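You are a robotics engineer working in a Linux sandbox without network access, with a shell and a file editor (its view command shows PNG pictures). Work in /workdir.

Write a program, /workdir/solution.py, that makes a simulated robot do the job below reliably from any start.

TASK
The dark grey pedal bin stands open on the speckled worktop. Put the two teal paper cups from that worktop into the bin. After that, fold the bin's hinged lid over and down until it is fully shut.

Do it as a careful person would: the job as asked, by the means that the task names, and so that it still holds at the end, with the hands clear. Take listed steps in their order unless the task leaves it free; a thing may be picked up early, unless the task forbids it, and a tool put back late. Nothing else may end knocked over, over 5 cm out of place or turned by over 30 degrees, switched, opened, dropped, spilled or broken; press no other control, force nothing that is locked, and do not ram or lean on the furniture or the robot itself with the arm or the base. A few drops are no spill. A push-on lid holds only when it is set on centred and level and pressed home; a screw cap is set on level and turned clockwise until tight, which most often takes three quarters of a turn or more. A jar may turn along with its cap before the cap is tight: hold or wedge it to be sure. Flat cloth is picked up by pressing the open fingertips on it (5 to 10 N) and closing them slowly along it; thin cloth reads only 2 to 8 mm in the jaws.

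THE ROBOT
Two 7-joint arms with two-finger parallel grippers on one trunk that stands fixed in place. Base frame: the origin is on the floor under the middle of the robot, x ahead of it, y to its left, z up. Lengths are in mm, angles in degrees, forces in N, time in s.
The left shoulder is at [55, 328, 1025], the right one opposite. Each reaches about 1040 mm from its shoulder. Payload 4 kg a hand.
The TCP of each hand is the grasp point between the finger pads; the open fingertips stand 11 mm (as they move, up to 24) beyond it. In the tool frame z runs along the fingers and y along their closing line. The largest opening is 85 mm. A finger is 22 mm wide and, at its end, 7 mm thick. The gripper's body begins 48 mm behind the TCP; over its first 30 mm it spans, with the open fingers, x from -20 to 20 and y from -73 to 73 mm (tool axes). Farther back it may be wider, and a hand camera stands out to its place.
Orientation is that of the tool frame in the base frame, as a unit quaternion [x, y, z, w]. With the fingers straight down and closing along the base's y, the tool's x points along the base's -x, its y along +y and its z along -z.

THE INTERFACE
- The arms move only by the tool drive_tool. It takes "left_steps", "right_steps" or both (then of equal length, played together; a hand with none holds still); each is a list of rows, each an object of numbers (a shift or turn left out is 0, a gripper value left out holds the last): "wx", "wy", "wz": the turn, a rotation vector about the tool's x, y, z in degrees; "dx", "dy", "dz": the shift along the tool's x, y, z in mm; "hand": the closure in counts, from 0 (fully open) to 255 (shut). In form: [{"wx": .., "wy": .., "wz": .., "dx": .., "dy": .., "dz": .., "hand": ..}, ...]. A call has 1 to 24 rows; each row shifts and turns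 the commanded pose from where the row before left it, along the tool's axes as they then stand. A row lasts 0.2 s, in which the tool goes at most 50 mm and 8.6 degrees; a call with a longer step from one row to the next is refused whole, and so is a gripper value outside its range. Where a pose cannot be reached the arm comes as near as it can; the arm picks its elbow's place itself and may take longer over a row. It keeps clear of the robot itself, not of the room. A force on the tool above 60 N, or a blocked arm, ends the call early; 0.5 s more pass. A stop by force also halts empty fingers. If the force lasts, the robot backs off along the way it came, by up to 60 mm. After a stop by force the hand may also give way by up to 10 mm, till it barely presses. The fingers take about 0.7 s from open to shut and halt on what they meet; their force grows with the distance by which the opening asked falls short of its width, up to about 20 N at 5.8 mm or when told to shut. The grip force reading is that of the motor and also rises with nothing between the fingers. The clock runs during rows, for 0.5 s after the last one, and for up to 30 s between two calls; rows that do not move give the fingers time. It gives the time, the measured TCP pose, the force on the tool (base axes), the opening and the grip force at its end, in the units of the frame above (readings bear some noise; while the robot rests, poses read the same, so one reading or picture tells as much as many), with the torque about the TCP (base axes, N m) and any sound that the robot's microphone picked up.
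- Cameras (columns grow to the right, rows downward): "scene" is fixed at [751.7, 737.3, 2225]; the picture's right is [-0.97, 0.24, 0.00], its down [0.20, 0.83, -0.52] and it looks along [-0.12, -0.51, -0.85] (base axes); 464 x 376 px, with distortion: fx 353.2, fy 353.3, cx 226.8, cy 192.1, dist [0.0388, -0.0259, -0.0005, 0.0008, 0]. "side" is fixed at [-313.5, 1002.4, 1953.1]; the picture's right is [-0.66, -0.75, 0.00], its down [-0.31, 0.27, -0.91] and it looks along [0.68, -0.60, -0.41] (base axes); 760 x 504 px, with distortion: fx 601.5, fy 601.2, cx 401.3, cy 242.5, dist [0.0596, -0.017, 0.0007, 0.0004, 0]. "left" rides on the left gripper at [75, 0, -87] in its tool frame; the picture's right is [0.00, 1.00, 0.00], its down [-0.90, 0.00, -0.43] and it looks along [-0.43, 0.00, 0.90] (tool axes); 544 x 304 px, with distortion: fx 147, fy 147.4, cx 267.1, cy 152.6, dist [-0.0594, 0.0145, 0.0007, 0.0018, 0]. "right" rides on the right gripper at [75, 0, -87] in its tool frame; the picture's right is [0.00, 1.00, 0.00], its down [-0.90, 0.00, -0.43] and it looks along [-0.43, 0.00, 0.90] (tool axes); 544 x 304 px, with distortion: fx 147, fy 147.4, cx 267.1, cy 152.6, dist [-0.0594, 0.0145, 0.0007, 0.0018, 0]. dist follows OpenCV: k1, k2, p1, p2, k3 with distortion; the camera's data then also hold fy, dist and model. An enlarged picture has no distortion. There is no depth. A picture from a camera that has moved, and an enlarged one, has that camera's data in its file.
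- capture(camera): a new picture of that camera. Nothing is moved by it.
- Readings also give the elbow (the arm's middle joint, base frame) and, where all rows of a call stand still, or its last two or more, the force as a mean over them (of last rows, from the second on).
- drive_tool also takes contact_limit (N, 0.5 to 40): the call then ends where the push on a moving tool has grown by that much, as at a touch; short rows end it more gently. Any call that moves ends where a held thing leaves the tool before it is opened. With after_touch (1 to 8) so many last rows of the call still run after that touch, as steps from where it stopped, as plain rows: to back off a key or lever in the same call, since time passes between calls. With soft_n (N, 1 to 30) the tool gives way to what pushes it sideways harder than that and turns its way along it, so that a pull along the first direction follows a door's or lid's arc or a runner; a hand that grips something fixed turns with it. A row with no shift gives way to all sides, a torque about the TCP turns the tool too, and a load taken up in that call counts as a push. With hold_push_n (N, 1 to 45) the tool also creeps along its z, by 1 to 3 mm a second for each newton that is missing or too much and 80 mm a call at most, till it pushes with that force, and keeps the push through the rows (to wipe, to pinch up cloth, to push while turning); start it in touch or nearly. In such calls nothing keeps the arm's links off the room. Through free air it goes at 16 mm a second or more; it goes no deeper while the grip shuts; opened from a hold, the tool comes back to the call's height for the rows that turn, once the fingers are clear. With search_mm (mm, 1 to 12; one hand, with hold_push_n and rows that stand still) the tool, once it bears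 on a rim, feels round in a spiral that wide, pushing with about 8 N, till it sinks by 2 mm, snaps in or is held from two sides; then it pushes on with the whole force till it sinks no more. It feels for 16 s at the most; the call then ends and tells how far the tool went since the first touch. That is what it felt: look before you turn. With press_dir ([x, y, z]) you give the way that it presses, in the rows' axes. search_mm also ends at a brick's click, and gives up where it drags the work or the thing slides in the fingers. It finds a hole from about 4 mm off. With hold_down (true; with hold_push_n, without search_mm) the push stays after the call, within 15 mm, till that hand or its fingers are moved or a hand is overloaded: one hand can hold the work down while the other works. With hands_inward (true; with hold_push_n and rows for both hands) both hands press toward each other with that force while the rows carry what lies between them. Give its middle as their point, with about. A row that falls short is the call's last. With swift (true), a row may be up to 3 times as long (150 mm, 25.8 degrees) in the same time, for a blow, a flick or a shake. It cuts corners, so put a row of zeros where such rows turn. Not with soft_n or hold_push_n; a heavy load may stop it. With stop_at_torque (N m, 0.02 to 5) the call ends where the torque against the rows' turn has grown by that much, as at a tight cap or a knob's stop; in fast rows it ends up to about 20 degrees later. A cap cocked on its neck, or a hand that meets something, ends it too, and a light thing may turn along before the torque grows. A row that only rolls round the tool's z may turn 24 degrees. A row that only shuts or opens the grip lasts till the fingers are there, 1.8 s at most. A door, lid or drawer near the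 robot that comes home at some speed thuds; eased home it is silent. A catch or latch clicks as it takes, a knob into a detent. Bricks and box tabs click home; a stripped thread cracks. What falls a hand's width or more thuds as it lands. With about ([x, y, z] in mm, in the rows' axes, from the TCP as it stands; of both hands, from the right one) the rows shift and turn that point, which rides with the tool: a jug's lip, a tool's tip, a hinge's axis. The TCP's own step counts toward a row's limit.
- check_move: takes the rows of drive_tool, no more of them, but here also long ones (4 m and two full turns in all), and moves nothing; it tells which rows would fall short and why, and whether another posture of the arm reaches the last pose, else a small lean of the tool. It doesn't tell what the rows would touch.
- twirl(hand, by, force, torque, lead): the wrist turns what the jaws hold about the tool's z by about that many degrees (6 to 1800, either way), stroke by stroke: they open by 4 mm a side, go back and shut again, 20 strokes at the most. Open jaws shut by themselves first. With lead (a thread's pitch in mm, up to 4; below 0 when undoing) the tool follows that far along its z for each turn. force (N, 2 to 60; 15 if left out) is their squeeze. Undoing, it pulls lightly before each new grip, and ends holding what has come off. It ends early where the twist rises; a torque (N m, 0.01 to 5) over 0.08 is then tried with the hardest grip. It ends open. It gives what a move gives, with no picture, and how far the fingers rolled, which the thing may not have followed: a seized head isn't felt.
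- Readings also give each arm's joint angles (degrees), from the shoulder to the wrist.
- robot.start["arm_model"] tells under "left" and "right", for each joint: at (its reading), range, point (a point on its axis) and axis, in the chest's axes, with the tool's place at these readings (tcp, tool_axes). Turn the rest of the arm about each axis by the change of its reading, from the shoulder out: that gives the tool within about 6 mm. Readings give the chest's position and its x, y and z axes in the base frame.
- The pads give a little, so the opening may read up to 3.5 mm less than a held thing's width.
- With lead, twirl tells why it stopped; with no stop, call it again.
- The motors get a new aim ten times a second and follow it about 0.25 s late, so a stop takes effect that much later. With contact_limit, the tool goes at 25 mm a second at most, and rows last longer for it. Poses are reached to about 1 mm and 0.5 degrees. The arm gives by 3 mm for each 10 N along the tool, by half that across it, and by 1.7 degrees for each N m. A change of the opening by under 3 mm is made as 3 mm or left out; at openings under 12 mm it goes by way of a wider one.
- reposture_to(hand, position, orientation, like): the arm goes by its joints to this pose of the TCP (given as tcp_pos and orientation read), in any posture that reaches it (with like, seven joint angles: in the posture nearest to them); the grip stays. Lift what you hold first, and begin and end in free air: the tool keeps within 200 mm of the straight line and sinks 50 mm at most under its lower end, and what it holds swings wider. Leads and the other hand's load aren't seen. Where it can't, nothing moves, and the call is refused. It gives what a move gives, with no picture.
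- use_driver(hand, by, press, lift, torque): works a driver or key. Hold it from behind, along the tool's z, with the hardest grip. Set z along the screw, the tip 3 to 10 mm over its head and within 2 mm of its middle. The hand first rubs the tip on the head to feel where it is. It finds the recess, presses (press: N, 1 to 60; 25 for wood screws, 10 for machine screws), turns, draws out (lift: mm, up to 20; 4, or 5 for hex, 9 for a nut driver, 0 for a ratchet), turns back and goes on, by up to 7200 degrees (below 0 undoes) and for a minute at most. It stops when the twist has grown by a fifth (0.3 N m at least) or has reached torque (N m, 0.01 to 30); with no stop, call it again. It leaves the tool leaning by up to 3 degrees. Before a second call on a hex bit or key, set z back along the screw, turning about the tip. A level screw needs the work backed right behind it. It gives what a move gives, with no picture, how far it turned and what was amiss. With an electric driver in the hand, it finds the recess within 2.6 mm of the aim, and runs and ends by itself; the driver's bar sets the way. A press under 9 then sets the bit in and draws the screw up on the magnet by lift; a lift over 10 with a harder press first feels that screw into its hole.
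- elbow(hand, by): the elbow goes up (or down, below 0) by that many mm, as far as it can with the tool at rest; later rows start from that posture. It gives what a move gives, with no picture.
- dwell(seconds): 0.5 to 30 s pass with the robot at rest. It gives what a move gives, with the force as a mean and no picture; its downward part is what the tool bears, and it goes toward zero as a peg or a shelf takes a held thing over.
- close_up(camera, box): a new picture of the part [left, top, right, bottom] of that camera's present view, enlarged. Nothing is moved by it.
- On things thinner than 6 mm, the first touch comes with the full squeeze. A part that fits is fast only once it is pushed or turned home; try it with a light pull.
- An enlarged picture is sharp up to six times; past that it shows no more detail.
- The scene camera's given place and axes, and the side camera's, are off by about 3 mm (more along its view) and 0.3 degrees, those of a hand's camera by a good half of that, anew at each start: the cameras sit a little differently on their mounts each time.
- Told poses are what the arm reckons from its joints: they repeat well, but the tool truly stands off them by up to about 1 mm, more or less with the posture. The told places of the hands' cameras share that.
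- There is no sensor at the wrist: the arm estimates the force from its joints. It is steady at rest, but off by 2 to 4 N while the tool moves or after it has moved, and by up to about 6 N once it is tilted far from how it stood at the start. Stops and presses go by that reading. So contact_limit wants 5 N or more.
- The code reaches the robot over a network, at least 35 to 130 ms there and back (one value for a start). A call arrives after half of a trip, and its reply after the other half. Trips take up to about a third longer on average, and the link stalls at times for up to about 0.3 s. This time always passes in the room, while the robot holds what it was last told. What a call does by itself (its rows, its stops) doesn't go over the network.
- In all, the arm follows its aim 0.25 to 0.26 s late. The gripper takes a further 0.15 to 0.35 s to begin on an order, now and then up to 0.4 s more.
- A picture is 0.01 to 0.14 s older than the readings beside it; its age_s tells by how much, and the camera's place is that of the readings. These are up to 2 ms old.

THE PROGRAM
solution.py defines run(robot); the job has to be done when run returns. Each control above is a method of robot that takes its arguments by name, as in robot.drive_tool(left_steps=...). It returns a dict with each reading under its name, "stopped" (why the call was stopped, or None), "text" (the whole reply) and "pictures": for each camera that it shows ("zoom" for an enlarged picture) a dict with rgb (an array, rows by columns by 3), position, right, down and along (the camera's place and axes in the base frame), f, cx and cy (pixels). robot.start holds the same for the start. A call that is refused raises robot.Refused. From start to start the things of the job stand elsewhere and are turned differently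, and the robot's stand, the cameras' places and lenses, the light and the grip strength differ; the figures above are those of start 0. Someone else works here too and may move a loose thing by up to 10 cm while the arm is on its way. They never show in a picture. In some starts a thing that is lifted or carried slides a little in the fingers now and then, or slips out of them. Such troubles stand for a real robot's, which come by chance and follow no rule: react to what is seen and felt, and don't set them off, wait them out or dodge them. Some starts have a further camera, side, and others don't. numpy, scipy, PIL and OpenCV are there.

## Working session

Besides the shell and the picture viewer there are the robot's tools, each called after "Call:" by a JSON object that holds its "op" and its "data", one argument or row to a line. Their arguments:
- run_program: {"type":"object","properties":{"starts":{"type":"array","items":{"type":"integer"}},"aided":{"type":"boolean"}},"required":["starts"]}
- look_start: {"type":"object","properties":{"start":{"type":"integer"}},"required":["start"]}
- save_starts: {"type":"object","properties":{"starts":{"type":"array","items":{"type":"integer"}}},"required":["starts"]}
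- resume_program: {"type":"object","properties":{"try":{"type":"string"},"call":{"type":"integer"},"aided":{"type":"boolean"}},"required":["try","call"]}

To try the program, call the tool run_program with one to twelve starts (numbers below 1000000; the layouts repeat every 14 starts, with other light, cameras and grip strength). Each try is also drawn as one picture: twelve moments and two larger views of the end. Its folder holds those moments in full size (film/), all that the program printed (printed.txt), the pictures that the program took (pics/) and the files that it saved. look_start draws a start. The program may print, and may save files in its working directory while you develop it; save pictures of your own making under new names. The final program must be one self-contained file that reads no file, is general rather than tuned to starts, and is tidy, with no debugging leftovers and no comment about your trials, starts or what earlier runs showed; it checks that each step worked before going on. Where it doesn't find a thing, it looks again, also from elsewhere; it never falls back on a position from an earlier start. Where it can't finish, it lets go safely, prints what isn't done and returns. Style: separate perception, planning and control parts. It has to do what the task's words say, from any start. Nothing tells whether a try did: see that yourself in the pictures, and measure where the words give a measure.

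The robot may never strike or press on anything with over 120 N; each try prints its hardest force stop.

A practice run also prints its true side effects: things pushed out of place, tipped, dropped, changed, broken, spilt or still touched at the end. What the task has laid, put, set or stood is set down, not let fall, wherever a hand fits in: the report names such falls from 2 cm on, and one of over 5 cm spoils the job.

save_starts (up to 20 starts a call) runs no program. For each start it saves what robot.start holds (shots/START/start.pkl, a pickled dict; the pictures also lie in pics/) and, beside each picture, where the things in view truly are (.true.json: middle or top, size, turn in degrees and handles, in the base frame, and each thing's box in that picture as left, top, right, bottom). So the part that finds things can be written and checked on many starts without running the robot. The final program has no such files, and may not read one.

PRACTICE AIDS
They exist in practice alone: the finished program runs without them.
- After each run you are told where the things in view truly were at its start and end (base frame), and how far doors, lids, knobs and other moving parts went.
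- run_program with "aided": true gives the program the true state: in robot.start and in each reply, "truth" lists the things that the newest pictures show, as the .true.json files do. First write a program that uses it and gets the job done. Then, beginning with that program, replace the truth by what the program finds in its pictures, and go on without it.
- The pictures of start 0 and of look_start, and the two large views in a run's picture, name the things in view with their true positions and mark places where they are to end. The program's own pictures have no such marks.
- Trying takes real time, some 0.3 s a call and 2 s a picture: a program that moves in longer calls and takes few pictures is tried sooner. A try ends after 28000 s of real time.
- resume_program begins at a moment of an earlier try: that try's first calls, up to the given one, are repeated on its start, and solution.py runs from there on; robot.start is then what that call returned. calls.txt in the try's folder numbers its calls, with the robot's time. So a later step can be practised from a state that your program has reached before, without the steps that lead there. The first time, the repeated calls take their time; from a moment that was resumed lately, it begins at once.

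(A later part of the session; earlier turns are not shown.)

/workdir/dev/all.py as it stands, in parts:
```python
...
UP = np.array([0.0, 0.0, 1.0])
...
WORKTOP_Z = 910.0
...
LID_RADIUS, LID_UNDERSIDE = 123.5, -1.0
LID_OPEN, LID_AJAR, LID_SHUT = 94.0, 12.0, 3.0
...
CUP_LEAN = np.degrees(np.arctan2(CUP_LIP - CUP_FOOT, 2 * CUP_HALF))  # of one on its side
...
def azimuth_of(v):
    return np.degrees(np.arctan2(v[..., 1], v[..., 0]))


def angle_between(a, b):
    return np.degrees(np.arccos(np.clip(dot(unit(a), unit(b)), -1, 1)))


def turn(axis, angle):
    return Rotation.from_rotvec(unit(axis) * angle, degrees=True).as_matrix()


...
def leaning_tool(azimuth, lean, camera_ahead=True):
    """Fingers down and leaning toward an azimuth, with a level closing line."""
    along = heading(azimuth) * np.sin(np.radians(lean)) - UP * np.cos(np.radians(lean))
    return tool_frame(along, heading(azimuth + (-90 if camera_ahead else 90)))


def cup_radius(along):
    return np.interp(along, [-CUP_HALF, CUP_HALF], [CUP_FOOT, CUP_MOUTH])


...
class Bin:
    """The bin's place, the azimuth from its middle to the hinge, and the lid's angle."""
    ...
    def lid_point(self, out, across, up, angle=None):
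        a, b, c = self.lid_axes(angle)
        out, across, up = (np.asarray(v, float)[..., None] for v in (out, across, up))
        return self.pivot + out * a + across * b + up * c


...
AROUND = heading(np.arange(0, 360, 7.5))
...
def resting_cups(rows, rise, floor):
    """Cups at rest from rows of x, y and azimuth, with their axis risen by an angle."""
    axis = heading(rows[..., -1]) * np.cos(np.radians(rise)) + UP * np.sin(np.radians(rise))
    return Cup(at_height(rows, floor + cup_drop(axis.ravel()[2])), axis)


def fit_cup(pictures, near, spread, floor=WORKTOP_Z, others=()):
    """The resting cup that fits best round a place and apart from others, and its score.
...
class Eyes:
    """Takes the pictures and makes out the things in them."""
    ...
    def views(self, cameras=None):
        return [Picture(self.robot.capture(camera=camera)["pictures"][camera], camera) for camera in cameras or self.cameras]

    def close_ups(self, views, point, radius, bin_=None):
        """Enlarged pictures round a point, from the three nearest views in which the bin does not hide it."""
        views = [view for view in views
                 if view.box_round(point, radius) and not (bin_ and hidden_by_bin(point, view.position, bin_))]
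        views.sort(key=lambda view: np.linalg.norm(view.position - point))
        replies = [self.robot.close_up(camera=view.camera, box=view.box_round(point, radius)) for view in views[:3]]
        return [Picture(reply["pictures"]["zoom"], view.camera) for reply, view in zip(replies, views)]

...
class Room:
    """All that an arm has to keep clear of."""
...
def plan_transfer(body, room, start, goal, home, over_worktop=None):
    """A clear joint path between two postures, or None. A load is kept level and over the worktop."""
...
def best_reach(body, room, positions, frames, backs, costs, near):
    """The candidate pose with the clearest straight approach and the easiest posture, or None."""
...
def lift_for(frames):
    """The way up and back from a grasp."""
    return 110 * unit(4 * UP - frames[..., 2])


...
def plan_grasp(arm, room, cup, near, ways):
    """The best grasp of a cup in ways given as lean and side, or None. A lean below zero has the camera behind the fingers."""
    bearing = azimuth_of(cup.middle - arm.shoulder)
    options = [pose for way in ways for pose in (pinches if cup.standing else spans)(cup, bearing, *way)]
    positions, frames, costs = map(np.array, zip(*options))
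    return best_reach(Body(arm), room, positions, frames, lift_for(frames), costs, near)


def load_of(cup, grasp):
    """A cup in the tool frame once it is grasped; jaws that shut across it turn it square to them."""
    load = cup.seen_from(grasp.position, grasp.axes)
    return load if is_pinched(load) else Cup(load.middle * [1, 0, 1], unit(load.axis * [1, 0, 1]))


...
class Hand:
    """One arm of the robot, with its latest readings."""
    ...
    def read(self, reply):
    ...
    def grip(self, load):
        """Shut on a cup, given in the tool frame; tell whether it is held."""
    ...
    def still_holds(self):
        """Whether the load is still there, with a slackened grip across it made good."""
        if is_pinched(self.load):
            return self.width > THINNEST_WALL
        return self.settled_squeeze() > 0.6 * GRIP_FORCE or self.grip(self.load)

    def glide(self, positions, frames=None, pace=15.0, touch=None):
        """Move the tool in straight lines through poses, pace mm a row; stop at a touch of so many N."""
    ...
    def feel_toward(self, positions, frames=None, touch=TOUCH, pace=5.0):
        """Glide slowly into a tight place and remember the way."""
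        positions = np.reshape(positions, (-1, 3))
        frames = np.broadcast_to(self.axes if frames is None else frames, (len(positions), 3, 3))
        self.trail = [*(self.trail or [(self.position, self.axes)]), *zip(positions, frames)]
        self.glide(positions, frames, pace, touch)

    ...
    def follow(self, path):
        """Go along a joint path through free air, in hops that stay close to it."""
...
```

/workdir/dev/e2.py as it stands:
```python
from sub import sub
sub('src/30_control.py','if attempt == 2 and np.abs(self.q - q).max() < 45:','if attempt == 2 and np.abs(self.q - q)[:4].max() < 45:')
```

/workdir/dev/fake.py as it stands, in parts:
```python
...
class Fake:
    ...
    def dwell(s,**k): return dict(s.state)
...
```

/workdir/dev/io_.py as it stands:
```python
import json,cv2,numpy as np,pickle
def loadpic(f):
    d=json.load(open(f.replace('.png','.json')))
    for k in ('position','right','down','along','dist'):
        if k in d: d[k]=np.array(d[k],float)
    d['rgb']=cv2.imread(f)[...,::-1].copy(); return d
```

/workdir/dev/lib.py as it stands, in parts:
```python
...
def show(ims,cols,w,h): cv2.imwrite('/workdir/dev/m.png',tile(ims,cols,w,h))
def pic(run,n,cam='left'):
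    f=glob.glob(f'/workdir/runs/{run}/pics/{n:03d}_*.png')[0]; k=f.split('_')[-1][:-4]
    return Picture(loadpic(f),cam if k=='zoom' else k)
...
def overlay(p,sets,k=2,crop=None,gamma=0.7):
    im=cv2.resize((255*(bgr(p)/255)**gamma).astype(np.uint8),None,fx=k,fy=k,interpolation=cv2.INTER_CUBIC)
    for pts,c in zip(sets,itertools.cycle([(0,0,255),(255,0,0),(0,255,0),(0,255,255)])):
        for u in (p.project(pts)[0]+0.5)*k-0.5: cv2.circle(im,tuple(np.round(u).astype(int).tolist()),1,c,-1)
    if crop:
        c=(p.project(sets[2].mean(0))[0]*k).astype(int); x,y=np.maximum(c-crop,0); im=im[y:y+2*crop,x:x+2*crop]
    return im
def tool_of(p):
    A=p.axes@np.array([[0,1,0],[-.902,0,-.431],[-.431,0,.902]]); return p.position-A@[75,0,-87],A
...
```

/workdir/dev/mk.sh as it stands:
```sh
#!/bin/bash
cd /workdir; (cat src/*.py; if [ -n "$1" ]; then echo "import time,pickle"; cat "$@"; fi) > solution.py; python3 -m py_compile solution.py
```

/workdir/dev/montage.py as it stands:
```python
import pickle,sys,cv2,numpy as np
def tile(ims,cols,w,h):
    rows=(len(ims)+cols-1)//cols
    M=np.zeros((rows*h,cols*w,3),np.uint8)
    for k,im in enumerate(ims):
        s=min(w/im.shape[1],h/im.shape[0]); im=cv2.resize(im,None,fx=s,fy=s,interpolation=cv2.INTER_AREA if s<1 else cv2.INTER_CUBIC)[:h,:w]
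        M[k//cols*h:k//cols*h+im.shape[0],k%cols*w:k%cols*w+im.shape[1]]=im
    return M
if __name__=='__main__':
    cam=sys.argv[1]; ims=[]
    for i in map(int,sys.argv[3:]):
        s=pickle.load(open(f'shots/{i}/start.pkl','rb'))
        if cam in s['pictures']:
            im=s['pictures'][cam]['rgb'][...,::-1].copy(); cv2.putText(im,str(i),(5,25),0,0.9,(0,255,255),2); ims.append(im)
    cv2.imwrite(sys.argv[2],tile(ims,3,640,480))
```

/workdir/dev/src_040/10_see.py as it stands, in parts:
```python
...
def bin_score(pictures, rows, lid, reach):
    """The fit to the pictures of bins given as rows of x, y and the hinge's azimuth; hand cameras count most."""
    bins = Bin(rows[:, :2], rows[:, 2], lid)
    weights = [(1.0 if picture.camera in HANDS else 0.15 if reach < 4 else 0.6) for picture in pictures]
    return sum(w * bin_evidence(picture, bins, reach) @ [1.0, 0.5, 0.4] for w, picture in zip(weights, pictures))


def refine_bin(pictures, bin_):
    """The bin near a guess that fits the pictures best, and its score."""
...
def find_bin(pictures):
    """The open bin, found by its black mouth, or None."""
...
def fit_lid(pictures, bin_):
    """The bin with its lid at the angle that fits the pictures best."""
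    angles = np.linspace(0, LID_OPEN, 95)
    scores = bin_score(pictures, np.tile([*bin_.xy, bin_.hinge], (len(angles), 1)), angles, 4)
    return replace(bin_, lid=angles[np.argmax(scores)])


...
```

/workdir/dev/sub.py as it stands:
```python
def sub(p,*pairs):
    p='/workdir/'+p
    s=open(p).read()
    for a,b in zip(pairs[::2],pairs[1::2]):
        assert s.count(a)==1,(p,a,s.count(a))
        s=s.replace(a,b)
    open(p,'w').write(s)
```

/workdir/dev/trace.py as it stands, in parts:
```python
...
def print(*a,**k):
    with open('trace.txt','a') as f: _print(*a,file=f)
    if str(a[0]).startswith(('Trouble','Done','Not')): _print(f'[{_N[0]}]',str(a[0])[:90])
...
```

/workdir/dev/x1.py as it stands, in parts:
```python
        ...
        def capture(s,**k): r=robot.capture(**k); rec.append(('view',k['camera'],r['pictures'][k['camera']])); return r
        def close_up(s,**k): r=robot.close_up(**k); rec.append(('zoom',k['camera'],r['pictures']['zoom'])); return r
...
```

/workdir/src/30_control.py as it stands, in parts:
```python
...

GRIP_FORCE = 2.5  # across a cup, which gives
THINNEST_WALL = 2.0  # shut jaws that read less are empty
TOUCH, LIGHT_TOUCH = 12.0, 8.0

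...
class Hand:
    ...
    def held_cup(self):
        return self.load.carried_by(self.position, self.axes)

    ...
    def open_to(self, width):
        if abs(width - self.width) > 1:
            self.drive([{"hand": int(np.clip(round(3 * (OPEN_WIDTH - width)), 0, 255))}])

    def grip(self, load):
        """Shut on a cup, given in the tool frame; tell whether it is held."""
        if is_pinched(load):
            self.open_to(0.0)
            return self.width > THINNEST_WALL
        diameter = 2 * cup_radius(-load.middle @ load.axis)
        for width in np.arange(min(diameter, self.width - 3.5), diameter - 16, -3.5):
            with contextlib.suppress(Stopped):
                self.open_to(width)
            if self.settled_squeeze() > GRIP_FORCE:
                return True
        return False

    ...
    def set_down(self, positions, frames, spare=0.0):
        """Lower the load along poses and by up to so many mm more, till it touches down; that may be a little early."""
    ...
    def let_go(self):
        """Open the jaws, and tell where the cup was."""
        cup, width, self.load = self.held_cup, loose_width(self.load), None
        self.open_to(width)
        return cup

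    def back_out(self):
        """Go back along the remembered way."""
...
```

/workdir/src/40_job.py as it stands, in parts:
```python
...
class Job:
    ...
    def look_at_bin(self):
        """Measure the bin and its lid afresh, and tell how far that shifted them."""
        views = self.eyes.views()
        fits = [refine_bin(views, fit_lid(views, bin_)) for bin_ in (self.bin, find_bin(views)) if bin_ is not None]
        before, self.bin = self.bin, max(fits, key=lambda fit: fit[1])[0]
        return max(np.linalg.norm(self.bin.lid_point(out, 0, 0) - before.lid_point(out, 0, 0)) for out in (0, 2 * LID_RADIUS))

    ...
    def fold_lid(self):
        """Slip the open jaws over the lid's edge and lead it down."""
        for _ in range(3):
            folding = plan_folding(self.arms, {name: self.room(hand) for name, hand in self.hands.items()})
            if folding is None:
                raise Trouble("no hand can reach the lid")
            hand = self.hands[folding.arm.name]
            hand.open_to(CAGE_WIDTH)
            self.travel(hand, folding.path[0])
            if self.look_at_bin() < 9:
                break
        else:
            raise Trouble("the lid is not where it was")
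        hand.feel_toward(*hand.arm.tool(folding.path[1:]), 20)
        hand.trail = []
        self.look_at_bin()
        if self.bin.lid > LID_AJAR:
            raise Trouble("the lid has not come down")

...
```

```bash
cd /workdir && cat > dev/probe.py <<'EOF'
WAY=(60,1)
np.set_printoptions(precision=1,suppress=True,linewidth=170)
def run(robot):
    last={}
    class R:
        start=robot.start; Refused=robot.Refused
        def __getattr__(s,n):
            def f(**k):
                r=getattr(robot,n)(**k)
                if 'right_tcp_pos' in r:
                    last.update(r)
                    if n!='reposture_to': print(n[:5],r['clock'],r['right_tcp_pos'],'w',r['right_gripper_width'],'f',r['right_grasp_force'],r['right_ft_force'],[(t['centre'],t['tilt']) for t in r.get('truth',[]) if 'cup' in t['name']][:1],(r['stopped'] or '')[:60])
                return r
            return f
    r=R(); h=Hand(r,'right'); eyes=Eyes.__new__(Eyes); eyes.robot=r; eyes.cameras=['right']
    h.glide(h.position+90*UP)
    near=np.array([802,162,940.])
    cup,s=fit_cup(eyes.close_ups(eyes.views(),near,90),near,24); print(cup,s,azimuth_of(cup.axis))
    room=Room(Bin(np.array([671,-275.]),-78))
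    ways=[WAY]
    for name in ['right']:
        g=plan_grasp(h.arm,room,cup,h.q,ways)
    if g is None: print('no grasp'); return
    load=load_of(cup,g); print('load',load,'lean',angle_between(g.axes[:,2],-UP))
    h.follow(plan_transfer(h.body,room,h.q,g.hover,h.q))
    h.feel_toward(g.position+0.4*g.back,g.axes)
    seen,s=fit_cup(eyes.close_ups(eyes.views(),cup.middle,70),cup.middle,16)
    axes=turn(UP,azimuth_of(seen.axis)-azimuth_of(cup.axis))@g.axes
    h.feel_toward(seen.middle-axes@load.middle,axes)
    print(h.grip(load))
    r.close_up(camera='right',box=[170,70,370,280])
EOF
dev/mk.sh dev/probe.py
```

```text
(no output)
```

Call:
{"op": "resume_program", "data": {
  "try": "045_start3508",
  "call": 194,
  "aided": true
}}

```text
start 3508: the program ran to its end; ended at 412 s after 15 calls; force stops 0; side effects: spare cup broken; spare cup is still touched; picture: runs/058_start3508/film.png
truly, at the start (base frame, mm): spare paper cup middle [838.0, 302.0, 949.0], turned -82.0 degrees; pedal bin middle [671.0, -275.0, 1082.0], turned -168.0 degrees; spare paper cup middle [665.0, 345.0, 949.0], turned 158.0 degrees; pedal bin lid middle [702.0, -420.0, 1384.0], turned to 94.0 degrees (shut 0.0, open 94.0); pedal middle [640.0, -128.0, 949.0], turned to -0.0 degrees (shut 0.0, open 6.0)
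truly, at the end (base frame, mm): spare paper cup middle [804.0, 162.0, 940.0], turned -70.0 degrees; pedal bin middle [671.0, -275.0, 1082.0], turned -168.0 degrees; pedal bin lid middle [702.0, -420.0, 1384.0], turned to 94.0 degrees (shut 0.0, open 94.0); spirit level middle [958.0, 117.0, 936.0], turned -90.0 degrees; top right studio unit drawer middle [776.0, 449.0, 779.0], slid to 0.0 (shut 0.0, open 475.0); pedal middle [640.0, -128.0, 949.0], turned to -0.0 degrees (shut 0.0, open 6.0); second right studio unit drawer middle [776.0, 449.0, 636.0], slid to 0.0 (shut 0.0, open 475.0); used mixing tub middle [949.0, 580.0, 964.0], turned -90.0 degrees
truly, parts that move: pedal bin lid turns from 0 (shut) to 94 (open) degrees: 94 at the start, 94 to 94 on the way, 94 at the end; pedal turns from 0 (shut) to 6 (open) degrees: -0 at the start, -0 to -0 on the way, -0 at the end; top right studio unit drawer slides from 0 (shut) to 475 (open) mm: 0 at the start, 0 to 0 on the way, 0 at the end; second right studio unit drawer slides from 0 (shut) to 475 (open) mm: 0 at the start, 0 to 0 on the way, 0 at the end
drive 393.0 [778.4, 208.6, 1078.9] w 85.1 f 0.0 [-0.8, 1.1, -1.4] [([802.0, 162.0, 940.0], 83)] 
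Cup(middle=array([805. , 161.8, 939.9]), axis=array([0.9, 0.4, 0.1])) 0.541576748546401 20.8
load Cup(middle=array([-8.4, -0. , -4.3]), axis=array([ 0.6, -0. ,  0.8])) lean 59.99999999999999
drive 401.3 [804.3, 160.9, 987.4] w 85.1 f 0.0 [-1.7, -0.4, 0.1] [([802.0, 162.0, 940.0], 83)] 
drive 404.5 [812.5, 164.2, 946.6] w 85.1 f 0.0 [-1.2, -1.5, 3.2] [([802.0, 162.0, 940.0], 83)] 
drive 406.1 [812.5, 164.2, 946.8] w 59.9 f 8.8 [0.7, -0.1, 3.7] [([803.0, 162.0, 940.0], 83)] 
dwell 407.1 [812.4, 164.1, 946.7] w 61.6 f 2.4 [0.3, -0.2, 3.8] [([803.0, 162.0, 940.0], 82)] 
dwell 408.3 [812.4, 164.0, 946.7] w 61.6 f 1.9 [0.2, -0.3, 3.7] [([803.0, 162.0, 940.0], 82)] 
drive 410.8 [812.1, 163.8, 946.4] w 57.1 f 2.9 [0.1, -0.1, 2.1] [([804.0, 162.0, 940.0], 83)] stopped in row 1 (right hand): the held thing left the tool;
dwell 411.9 [812.1, 163.8, 946.5] w 57.1 f 2.4 [0.1, -0.2, 2.1] [([804.0, 162.0, 940.0], 82)] 
True
```

```bash
cd /workdir/dev && cat > e1.py <<'EOF'
from sub import sub
sub('src/30_control.py','''        for width in np.arange(min(diameter, self.width - 3.5), diameter - 16, -3.5):''','''        for width in np.arange(min(diameter + 14, self.width - 3.5), diameter - 16, -3.5):''')
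EOF
PYTHONPATH=.:$PYTHONPATH python3 e1.py; cd ..; dev/mk.sh dev/probe.py
```

```text
(no output)
```

Call:
{"op": "resume_program", "data": {
  "try": "045_start3508",
  "call": 194,
  "aided": true
}}

```text
start 3508: the program ran to its end; ended at 417 s after 20 calls; force stops 0; side effects: spare cup is still touched; picture: runs/059_start3508/film.png
truly, at the start (base frame, mm): spare paper cup middle [838.0, 302.0, 949.0], turned -82.0 degrees; pedal bin middle [671.0, -275.0, 1082.0], turned -168.0 degrees; spare paper cup middle [665.0, 345.0, 949.0], turned 158.0 degrees; pedal bin lid middle [702.0, -420.0, 1384.0], turned to 94.0 degrees (shut 0.0, open 94.0); pedal middle [640.0, -128.0, 949.0], turned to -0.0 degrees (shut 0.0, open 6.0)
truly, at the end (base frame, mm): spare paper cup middle [803.0, 161.0, 941.0], turned -70.0 degrees; pedal bin middle [671.0, -275.0, 1082.0], turned -168.0 degrees; pedal bin lid middle [702.0, -420.0, 1384.0], turned to 94.0 degrees (shut 0.0, open 94.0); spirit level middle [958.0, 117.0, 936.0], turned -90.0 degrees; top right studio unit drawer middle [776.0, 449.0, 779.0], slid to 0.0 (shut 0.0, open 475.0); pedal middle [640.0, -128.0, 949.0], turned to -0.0 degrees (shut 0.0, open 6.0); second right studio unit drawer middle [776.0, 449.0, 636.0], slid to 0.0 (shut 0.0, open 475.0); used mixing tub middle [949.0, 580.0, 964.0], turned -90.0 degrees
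truly, parts that move: pedal bin lid turns from 0 (shut) to 94 (open) degrees: 94 at the start, 94 to 94 on the way, 94 at the end; pedal turns from 0 (shut) to 6 (open) degrees: -0 at the start, -0 to -0 on the way, -0 at the end; top right studio unit drawer slides from 0 (shut) to 475 (open) mm: 0 at the start, 0 to 0 on the way, 0 at the end; second right studio unit drawer slides from 0 (shut) to 475 (open) mm: 0 at the start, 0 to 0 on the way, 0 at the end
drive 393.0 [778.4, 208.6, 1078.9] w 85.1 f 0.0 [-0.8, 1.1, -1.4] [([802.0, 162.0, 940.0], 83)] 
Cup(middle=array([805. , 161.8, 939.9]), axis=array([0.9, 0.4, 0.1])) 0.5427592186468178 20.8
load Cup(middle=array([-8.4, -0. , -4.3]), axis=array([ 0.6, -0. ,  0.8])) lean 59.99999999999999
drive 401.6 [804.2, 161.7, 987.2] w 85.1 f 0.0 [1.6, -0.7, 0.2] [([802.0, 162.0, 940.0], 83)] 
drive 405.2 [812.9, 163.5, 946.8] w 85.1 f 0.0 [-0.1, 0.4, 1.4] [([802.0, 162.0, 940.0], 83)] 
drive 406.4 [812.1, 163.2, 946.4] w 75.3 f 0.0 [-0.8, 0.3, 2.1] [([802.0, 162.0, 940.0], 82)] 
dwell 407.5 [812.1, 163.2, 946.0] w 75.3 f 0.0 [-1.1, 0.0, 1.4] [([802.0, 162.0, 939.0], 82)] 
drive 408.8 [812.1, 163.2, 946.1] w 71.1 f 0.1 [-0.3, 0.4, 0.1] [([802.0, 162.0, 940.0], 82)] 
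dwell 409.9 [812.1, 163.2, 946.2] w 71.1 f 0.0 [-0.2, 0.4, 0.2] [([802.0, 162.0, 940.0], 82)] 
drive 411.3 [812.0, 163.1, 946.4] w 68.0 f 0.1 [-0.6, 0.3, -0.1] [([802.0, 161.0, 940.0], 82)] 
dwell 412.4 [812.0, 163.1, 946.4] w 68.0 f 0.0 [-0.7, 0.3, 0.0] [([802.0, 161.0, 940.0], 82)] 
drive 413.7 [811.5, 163.3, 947.3] w 64.4 f 1.9 [-0.3, -0.7, 2.5] [([802.0, 161.0, 941.0], 82)] 
dwell 414.8 [811.7, 163.3, 947.2] w 64.4 f 0.8 [-0.1, -0.7, 2.4] [([802.0, 161.0, 941.0], 82)] 
drive 416.0 [811.7, 163.3, 947.3] w 60.5 f 4.2 [1.1, -1.6, 2.1] [([803.0, 161.0, 941.0], 82)] 
dwell 417.1 [811.7, 163.3, 947.2] w 60.5 f 3.3 [1.2, -1.4, 2.0] [([803.0, 161.0, 941.0], 82)] 
True
```

```bash
cd /workdir/dev && cat > e1.py <<'EOF'
from sub import sub
sub('src/30_control.py','''        for width in np.arange(min(diameter + 14, self.width - 3.5), diameter - 16, -3.5):''','''        for width in np.arange(self.width - GRIP_STEP, diameter - 16, -GRIP_STEP):''',
'''GRIP_FORCE = 2.5  # across a cup, which gives
''','''GRIP_FORCE = 2.5  # across a cup, which gives
GRIP_STEP = 3.5  # jaws that shut farther at once overshoot and crush it
''')
EOF
PYTHONPATH=.:$PYTHONPATH python3 e1.py; cd ..; cat > dev/probe.py <<'EOF'
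np.set_printoptions(precision=1,suppress=True,linewidth=170)
TESTS=[((35,1),None),((50,1),None),((0,1),150),((0,-1),None),((35,-1),None),((50,-1),None),((60,-1),None)]
def run(robot):
    last={}; log=[]
    class R:
        start=robot.start; Refused=robot.Refused
        def __getattr__(s,n):
            def f(**k):
                r=getattr(robot,n)(**k)
                if 'right_tcp_pos' in r:
                    last.update(r)
                    if n=='drive_tool' and 'hand' in k['right_steps'][0] or n=='dwell': log.append(f"{r['right_gripper_width']}/{r['right_grasp_force']}"+'!'*bool(r['stopped']))
                return r
            return f
    r=R(); h=Hand(r,'right'); eyes=Eyes.__new__(Eyes); eyes.robot=r; eyes.cameras=['right']
    h.glide(h.position+90*UP)
    near=np.array([802,162,940.]); room=Room(Bin(np.array([671,-275.]),-78))
    for way,twist in TESTS:
        try:
            r.capture(camera='scene'); r.dwell(seconds=0.5)
            t=min([t for t in last['truth'] if 'cup' in t['name']],key=lambda t:t['centre'][1]<-200); near=np.array(t['centre'])
            if t['tilt']<60 or t['tilt']>120: print('not lying',t); return
            cup=resting_cups(np.array([*near[:2],t['yaw']+90]),CUP_LEAN,WORKTOP_Z) if way!=TESTS[0][0] else None
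            z=eyes.close_ups(eyes.views(),near,90); cup,s=fit_cup(z,near,16); print(way,t['centre'],t['yaw'],'fit',round(s,2),round(azimuth_of(cup.axis)))
            g=plan_grasp(h.arm,room,cup,h.q,[way])
            if g is None: print('no grasp'); continue
            load=load_of(cup,g)
            h.follow(plan_transfer(h.body,room,h.q,g.hover,h.q))
            h.feel_toward(g.position+0.4*g.back,g.axes)
            seen,s=fit_cup(eyes.close_ups(eyes.views(),cup.middle,70),cup.middle,16)
            axes=turn(UP,azimuth_of(seen.axis)-azimuth_of(cup.axis))@g.axes
            h.feel_toward(seen.middle-axes@load.middle,axes)
            log.clear(); h.load=load; print(h.grip(load),' '.join(log[-10:]))
            r.close_up(camera='right',box=[170,70,370,280])
            if twist:
                h.back_out()
                put=None
                for az in (205,215,195,225):
                    c=resting_cups(np.array([760,60,az]),CUP_LEAN,WORKTOP_Z+2); A=turn(UP,az-azimuth_of(h.held_cup.axis))@axes
                    put=put or best_reach(h.body,room,(c.middle-A@load.middle)[None],A[None],lift_for(A[None]),0,h.q)
                h.follow(plan_transfer(h.body,room,h.q,put.hover,h.q,lambda p:100+0*p[...,0])); h.set_down(put.position,put.axes)
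            h.let_go(); h.back_out()
        except Trouble as t:
            print(t); h.load=None; h.open_to(85); h.back_out()
EOF
dev/mk.sh dev/probe.py
```

```text
(no output)
```

Call:
{"op": "resume_program", "data": {
  "try": "045_start3508",
  "call": 194,
  "aided": true
}}

```text
start 3508: the program ran to its end; ended at 443 s after 54 calls; force stops 0; side effects: none; picture: runs/060_start3508/film.png
truly, at the start (base frame, mm): spare paper cup middle [838.0, 302.0, 949.0], turned -82.0 degrees; pedal bin middle [671.0, -275.0, 1082.0], turned -168.0 degrees; spare paper cup middle [665.0, 345.0, 949.0], turned 158.0 degrees; pedal bin lid middle [702.0, -420.0, 1384.0], turned to 94.0 degrees (shut 0.0, open 94.0); pedal middle [640.0, -128.0, 949.0], turned to -0.0 degrees (shut 0.0, open 6.0)
truly, at the end (base frame, mm): spare paper cup middle [809.0, 146.0, 940.0], turned -70.0 degrees; pedal bin middle [671.0, -275.0, 1082.0], turned -168.0 degrees; pedal bin lid middle [702.0, -420.0, 1384.0], turned to 94.0 degrees (shut 0.0, open 94.0); spirit level middle [958.0, 117.0, 936.0], turned -90.0 degrees; pedal middle [640.0, -128.0, 949.0], turned to -0.0 degrees (shut 0.0, open 6.0); top right studio unit drawer middle [776.0, 449.0, 779.0], slid to 0.0 (shut 0.0, open 475.0)
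truly, parts that move: pedal bin lid turns from 0 (shut) to 94 (open) degrees: 94 at the start, 94 to 94 on the way, 94 at the end; pedal turns from 0 (shut) to 6 (open) degrees: -0 at the start, -0 to -0 on the way, -0 at the end; top right studio unit drawer slides from 0 (shut) to 475 (open) mm: 0 at the start, 0 to 0 on the way, 0 at the end; second right studio unit drawer slides from 0 (shut) to 475 (open) mm: 0 at the start, 0 to 0 on the way, 0 at the end
(35, 1) [802.0, 162.0, 940.0] -70.0 fit 0.55 20
no grasp
(50, 1) [802.0, 162.0, 940.0] -70.0 fit 0.55 21
True 75.3/0.1 71.1/0.0 71.1/0.1 68.0/0.0 68.0/0.2 61.6/0.2 64.4/1.2 64.4/0.9 59.9/2.8 59.9/2.9
(0, 1) [809.0, 146.0, 940.0] -70.0 fit 0.78 16
no grasp
(0, -1) [809.0, 146.0, 940.0] -70.0 fit 0.79 16
no grasp
(35, -1) [809.0, 146.0, 940.0] -70.0 fit 0.79 16
no grasp
(50, -1) [809.0, 146.0, 940.0] -70.0 fit 0.79 16
no grasp
(60, -1) [809.0, 146.0, 940.0] -70.0 fit 0.79 16
no grasp
```

```bash
cd /workdir/dev && cat > t_lid.py <<'EOF'
from lib import *
run='045_start3508'
b=Bin(np.array([671,-275.]),-78.)
for n in (383,393,405,417,426,435,447,455,469):
    views=[pic(run,n+k) for k in range(4)]
    fb=find_bin(views)
    fits=[refine_bin(views,fit_lid(views,x)) for x in (b,fb) if x is not None]
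    before,b=b,max(fits,key=lambda f:f[1])[0]
    shift=max(np.linalg.norm(b.lid_point(o,0,0)-before.lid_point(o,0,0)) for o in (0,2*LID_RADIUS))
    print(n,tool_of(views[1])[0],[(f[0].xy.round(1).tolist(),round(f[0].hinge,1),f[0].lid,round(f[1],2)) for f in fits],'shift',round(shift,1))
EOF
PYTHONPATH=.:$PYTHONPATH python3 t_lid.py; sed -n '/^def refine_bin/,/^def find_bin/p' ../src/10_see.py
```

```text
383 [ 395.3 -339.4 1399.5] [([669.5, -276.5], np.float64(-77.6), np.float64(94.0), np.float64(1.34)), ([669.5, -276.5], np.float64(-77.6), np.float64(94.0), np.float64(1.34))] shift 1.4
393 [ 538.5 -454.5 1492.8] [([669.5, -277.4], np.float64(-77.2), np.float64(90.0), np.float64(0.89)), ([669.5, -277.7], np.float64(-80.2), np.float64(94.0), np.float64(0.83))] shift 16.4
405 [ 536.1 -439.8 1493.5] [([670.4, -277.1], np.float64(-77.6), np.float64(91.0), np.float64(0.88)), ([670.1, -276.5], np.float64(-77.9), np.float64(94.0), np.float64(0.9))] shift 16.5
417 [ 538.5 -453.7 1492.6] [([671.3, -277.1], np.float64(-78.3), np.float64(90.0), np.float64(0.87)), ([670.1, -277.4], np.float64(-80.4), np.float64(94.0), np.float64(0.82))] shift 16.4
426 [ 395.3 -339.3 1399.3] [([669.8, -276.5], np.float64(-77.4), np.float64(94.0), np.float64(1.32)), ([669.8, -276.5], np.float64(-77.6), np.float64(94.0), np.float64(1.32))] shift 16.3
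435 [ 538.6 -453.7 1492.8] [([671.0, -277.1], np.float64(-77.6), np.float64(90.0), np.float64(0.88)), ([671.0, -277.4], np.float64(-80.6), np.float64(94.0), np.float64(0.82))] shift 16.4
447 [ 536.1 -438.1 1494. ] [([670.1, -276.2], np.float64(-77.6), np.float64(91.0), np.float64(0.88)), ([670.1, -276.2], np.float64(-77.4), np.float64(91.0), np.float64(0.88))] shift 3.3
455 [ 500.9 -215.6 1308.2] [([671.0, -276.5], np.float64(-77.6), np.float64(0.0), np.float64(0.47))] shift 352.0
469 [ 395.4 -339.7 1399.3] [([670.4, -275.0], np.float64(-77.6), np.float64(0.0), np.float64(0.59))] shift 1.6
def refine_bin(pictures, bin_):
    """The bin near a guess that fits the pictures best, and its score."""
    row, hinge_shows = [*bin_.xy, bin_.hinge], bin_.lid > LID_AJAR
    for reach, step, rounds in ((8, 6, 2), (4, 3, 2), (2, 1.2, 3)):
        steps = [step, step, hinge_shows * step / 2]
        row, score = climb(lambda rows: bin_score(pictures, rows, bin_.lid, reach), row, steps, rounds)
    return Bin(row[:2], row[2], bin_.lid), score


def find_bin(pictures):
```

```bash
cd /workdir/dev && cat > t_lid2.py <<'EOF'
from lib import *
run='045_start3508'
ims=[]
for cam in (0,1):
    p=pic(run,393+cam); sets=[]
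    for a in (94,90):
        b=Bin(np.array([671,-275.]),-78.,a)
        sets.append(b.lid_point(LID_RADIUS+LID_RADIUS*AROUND[:,0],LID_RADIUS*AROUND[:,1],LID_UNDERSIDE+0*AROUND[:,0]))
    ims.append(overlay(p,sets,k=2))
show(ims,2,900,503)
# clearance of a lying cup from the finger links
s,t=np.meshgrid(np.linspace(-39,39,79),np.radians(np.arange(0,360,3)))
rad=np.where(s>36,36,cup_radius(s))
cup=resting_cups(np.array([0,0,0.]),CUP_LEAN,0); e1=np.array([0,1.,0]); e2=np.cross(cup.axis,e1)
pts=(cup.middle+s[...,None]*cup.axis+rad[...,None]*(np.cos(t)[...,None]*e1+np.sin(t)[...,None]*e2)).reshape(-1,3)
for side in (1,-1):
  for lean in (0,20,30,40,50,60):
    out=[]
    for off in (-8,0,8,16,24):
        A=leaning_tool(0 if side>0 else 180,lean); l=(pts-(cup.middle+off*cup.axis+4*UP))@A
        w=2*np.abs(l[(np.abs(l[:,0])<11)&(np.abs(l[:,2])<18),1]).max()-5
        th=np.arcsin((50.2-(85.4-w)/2-13.2)/57.5); top=-77.5+57.5*np.cos(th)
        m=(np.abs(l[:,0])<19.5)&(l[:,2]<top+6)
        free=13.2+(np.minimum(l[m,2],top)+77.5)*np.tan(th)-6/np.cos(th)
        out.append(f"{off:3d}: w{w:.0f} {(free-np.abs(l[m,1])).min(initial=99):5.1f}")
    print(side,lean,' | '.join(out))
EOF
PYTHONPATH=.:$PYTHONPATH python3 t_lid2.py
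```

```text
1 0  -8: w54   4.1 |   0: w56   4.3 |   8: w58   4.4 |  16: w60   1.8 |  24: w62   3.9
1 20  -8: w54  10.1 |   0: w56  10.1 |   8: w58  10.1 |  16: w60  10.2 |  24: w67  12.9
1 30  -8: w55   7.7 |   0: w57   7.3 |   8: w59   7.4 |  16: w61   7.5 |  24: w67  10.5
1 40  -8: w55   5.6 |   0: w57   5.7 |   8: w59   5.8 |  16: w61   5.8 |  24: w67   8.2
1 50  -8: w56   4.6 |   0: w58   4.8 |   8: w60   4.9 |  16: w62   4.8 |  24: w67   6.4
1 60  -8: w57   4.2 |   0: w59   3.7 |   8: w60   3.2 |  16: w62   2.9 |  24: w67   3.7
-1 0  -8: w54   4.1 |   0: w56   4.3 |   8: w58   4.4 |  16: w60   1.8 |  24: w62   3.9
-1 20  -8: w54  -1.2 |   0: w56  -1.2 |   8: w58  -2.1 |  16: w60  -2.0 |  24: w66   4.6
-1 30  -8: w54  -2.7 |   0: w57  -5.3 |   8: w59  -4.6 |  16: w60  -3.1 |  24: w67   3.8
-1 40  -8: w55 -10.1 |   0: w57  -8.4 |   8: w59  -5.4 |  16: w65  -0.8 |  24: w67   3.9
-1 50  -8: w56 -13.1 |   0: w58  -9.5 |   8: w60  -5.5 |  16: w67  -0.8 |  24: w67   5.0
-1 60  -8: w56 -14.5 |   0: w58 -10.5 |   8: w60  -6.1 |  16: w62  -4.0 |  24: w67   8.7
```

View /workdir/dev/m.png

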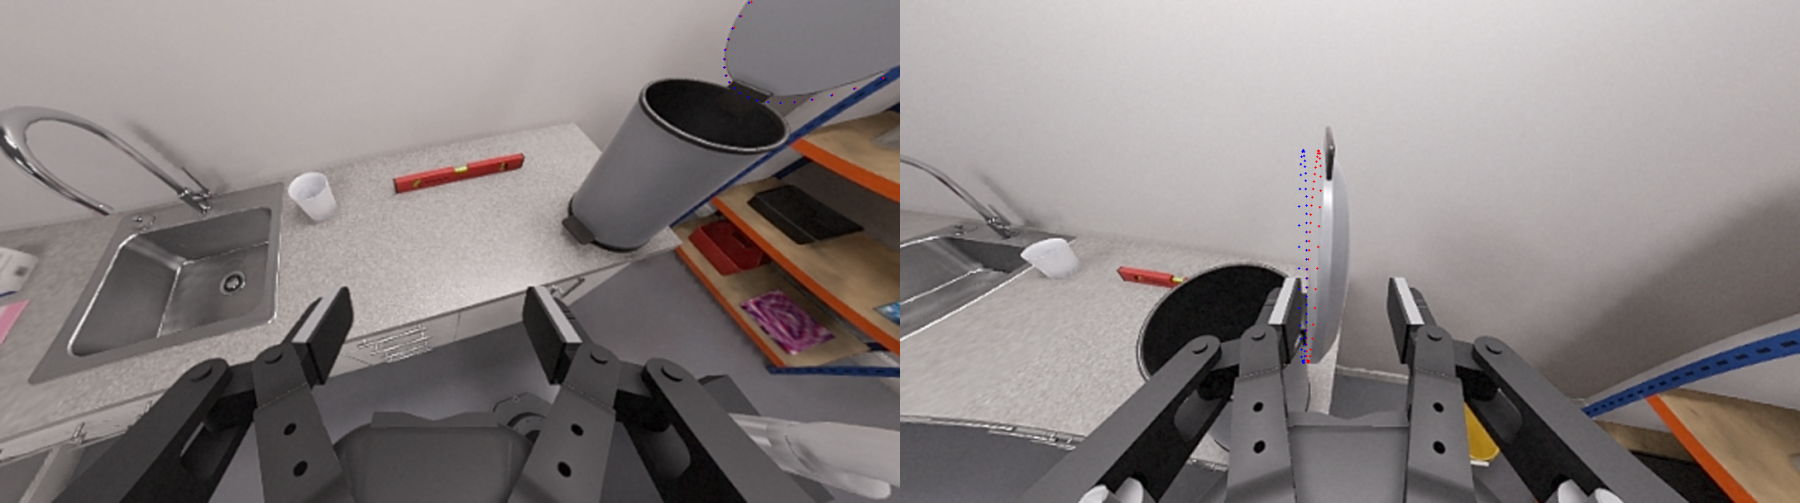

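```bash
cd /workdir/dev && cat > e1.py <<'EOF'
from sub import sub
sub('src/10_see.py','''    """The bin with its lid at the angle that fits the pictures best."""
    angles = np.linspace(0, LID_OPEN, 95)
    scores = bin_score(pictures, np.tile([*bin_.xy, bin_.hinge], (len(angles), 1)), angles, 4)
    return replace(bin_, lid=angles[np.argmax(scores)])''','''    """The bin with its lid at the angle that fits the pictures best; a nearly upright lid can only rest on its stop."""
    angles = np.linspace(0, LID_OPEN, 95)
    angle = angles[np.argmax(bin_score(pictures, np.tile([*bin_.xy, bin_.hinge], (len(angles), 1)), angles, 4))]
    return replace(bin_, lid=LID_OPEN if angle > LID_OPEN - 8 else angle)''')
sub('src/40_job.py','if self.look_at_bin() < 9:','if self.look_at_bin() < 11:')
EOF
PYTHONPATH=.:$PYTHONPATH python3 e1.py;  PYTHONPATH=.:$PYTHONPATH python3 t_lid.py | sed 's/np.float64//g'; cd ..; python3 - <<'EOF'
s=open('dev/probe.py').read()
s=s.replace("TESTS=[((35,1),None),((50,1),None),((0,1),150),((0,-1),None),((35,-1),None),((50,-1),None),((60,-1),None)]",
"TESTS=[((50,1),(640,60,(30,45,60))),((0,1),(640,60,(215,205,195,225,235))),((20,-1),None),((35,-1),None),((50,-1),None),((60,-1),None)]")
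s=s.replace("for az in (205,215,195,225):","for az in twist[2]:").replace("np.array([760,60,az])","np.array([*twist[:2],az])")
s=s.replace("            r.close_up(camera='right',box=[170,70,370,280])\n","""            r.close_up(camera='right',box=[170,70,370,280])
            if not twist:
                p=h.position; h.glide(p+25*UP,pace=6); print('  lifted',h.still_holds(),h.width,h.squeeze,[(t['centre'],t['tilt']) for t in last['truth'] if 'cup' in t['name']][:1]); h.glide(p,pace=6)
""")
open('dev/probe.py','w').write(s)
EOF
dev/mk.sh dev/probe.py
```

```text
383 [ 395.3 -339.4 1399.5] [([669.5, -276.5], (-77.6), 94.0, (1.34)), ([669.5, -276.5], (-77.6), 94.0, (1.34))] shift 1.4
393 [ 538.5 -454.5 1492.8] [([669.5, -277.7], (-80.3), 94.0, (0.83)), ([669.5, -277.7], (-80.2), 94.0, (0.83))] shift 6.9
405 [ 536.1 -439.8 1493.5] [([670.1, -276.8], (-78.0), 94.0, (0.9)), ([670.1, -276.5], (-77.9), 94.0, (0.9))] shift 6.4
417 [ 538.5 -453.7 1492.6] [([669.8, -277.7], (-80.5), 94.0, (0.82)), ([670.1, -277.4], (-80.4), 94.0, (0.82))] shift 6.2
426 [ 395.3 -339.3 1399.3] [([669.8, -276.5], (-77.6), 94.0, (1.32)), ([669.8, -276.5], (-77.6), 94.0, (1.32))] shift 7.0
435 [ 538.6 -453.7 1492.8] [([670.1, -277.4], (-80.3), 94.0, (0.82)), ([671.0, -277.4], (-80.6), 94.0, (0.82))] shift 6.5
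447 [ 536.1 -438.1 1494. ] [([669.8, -276.2], (-77.6), 94.0, (0.89)), ([669.8, -276.2], (-77.4), 94.0, (0.89))] shift 6.6
455 [ 500.9 -215.6 1308.2] [([670.4, -274.7], (-77.6), (0.0), (0.48))] shift 362.3
469 [ 395.4 -339.7 1399.3] [([668.9, -274.7], (-77.6), (1.0), (0.55))] shift 4.6
```

Call:
{"op": "resume_program", "data": {
  "try": "045_start3508",
  "call": 194,
  "aided": true
}}

```text
start 3508: the program ran to its end; ended at 455 s after 55 calls; force stops 0; side effects: none; picture: runs/061_start3508/film.png
truly, at the start (base frame, mm): spare paper cup middle [838.0, 302.0, 949.0], turned -82.0 degrees; pedal bin middle [671.0, -275.0, 1082.0], turned -168.0 degrees; spare paper cup middle [665.0, 345.0, 949.0], turned 158.0 degrees; pedal bin lid middle [702.0, -420.0, 1384.0], turned to 94.0 degrees (shut 0.0, open 94.0); pedal middle [640.0, -128.0, 949.0], turned to -0.0 degrees (shut 0.0, open 6.0)
truly, at the end (base frame, mm): spare paper cup middle [642.0, 56.0, 940.0], turned -60.0 degrees; pedal bin middle [671.0, -275.0, 1082.0], turned -168.0 degrees; pedal bin lid middle [702.0, -420.0, 1384.0], turned to 94.0 degrees (shut 0.0, open 94.0); pedal middle [640.0, -128.0, 949.0], turned to -0.0 degrees (shut 0.0, open 6.0); spirit level middle [958.0, 117.0, 936.0], turned -90.0 degrees
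truly, parts that move: pedal bin lid turns from 0 (shut) to 94 (open) degrees: 94 at the start, 94 to 94 on the way, 94 at the end; pedal turns from 0 (shut) to 6 (open) degrees: -0 at the start, -0 to -0 on the way, -0 at the end; top right studio unit drawer slides from 0 (shut) to 475 (open) mm: 0 at the start, 0 to 0 on the way, 0 at the end; second right studio unit drawer slides from 0 (shut) to 475 (open) mm: 0 at the start, 0 to 0 on the way, 0 at the end; left studio unit cupboard door turns from 0 (shut) to 94 (open) degrees: 0 at the start, 0 to 0 on the way, 0 at the end
(50, 1) [802.0, 162.0, 940.0] -70.0 fit 0.53 20
True 71.1/0.1 71.1/0.0 68.0/0.1 68.0/0.0 64.4/0.3 64.4/1.3 59.9/2.6 59.9/2.2 58.0/3.7 58.0/3.5
(0, 1) [642.0, 56.0, 940.0] -60.0 fit 0.91 29
no grasp
(20, -1) [642.0, 56.0, 940.0] -60.0 fit 0.91 29
no grasp
(35, -1) [642.0, 56.0, 940.0] -60.0 fit 0.91 29
no grasp
(50, -1) [642.0, 56.0, 940.0] -60.0 fit 0.92 29
no grasp
(60, -1) [642.0, 56.0, 940.0] -60.0 fit 0.91 29
no grasp
```

```bash
cd /workdir; ls; ls dev src; wc -l src/*.py; cat dev/mk.sh
```

```text
__pycache__
dev
pics
runs
shots
solution.py
src
start0
dev:
all.py
base.py
e1.py
e2.py
e3.py
e4.py
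e5.py
fake.py
falls.py
final_040.py
final_045.py
good_036.py
good_037.py
grid.py
grid2.py
grid3.py
io_.py
kin.py
lib.py
m.png
m1.png
m2.png
mk.sh
montage.py
par.sh
probe.py
res.py
src_037
src_040
src_before_pinch
sub.py
t_bin.py
t_cup.py
t_fold.py
t_held2.py
t_held3.py
t_inbin.py
t_inbin2.py
t_lean.py
t_lid.py
t_lid2.py
t_low.py
t_m.py
t_s.py
t_w.py
t_w2.py
t_w3.py
tile.py
top.py
topple.py
trace.py
v.py
x1.py
x1a.py
x2.py
z.py

src:
00_head.py
10_see.py
12_see.py
20_plan.py
22_plan.py
30_control.py
40_job.py
  141 src/00_head.py
  317 src/10_see.py
  142 src/12_see.py
  409 src/20_plan.py
  293 src/22_plan.py
  165 src/30_control.py
  299 src/40_job.py
 1766 total
#!/bin/bash
cd /workdir; (cat src/*.py; if [ -n "$1" ]; then echo "import time,pickle"; cat "$@"; fi) > solution.py; python3 -m py_compile solution.py
```

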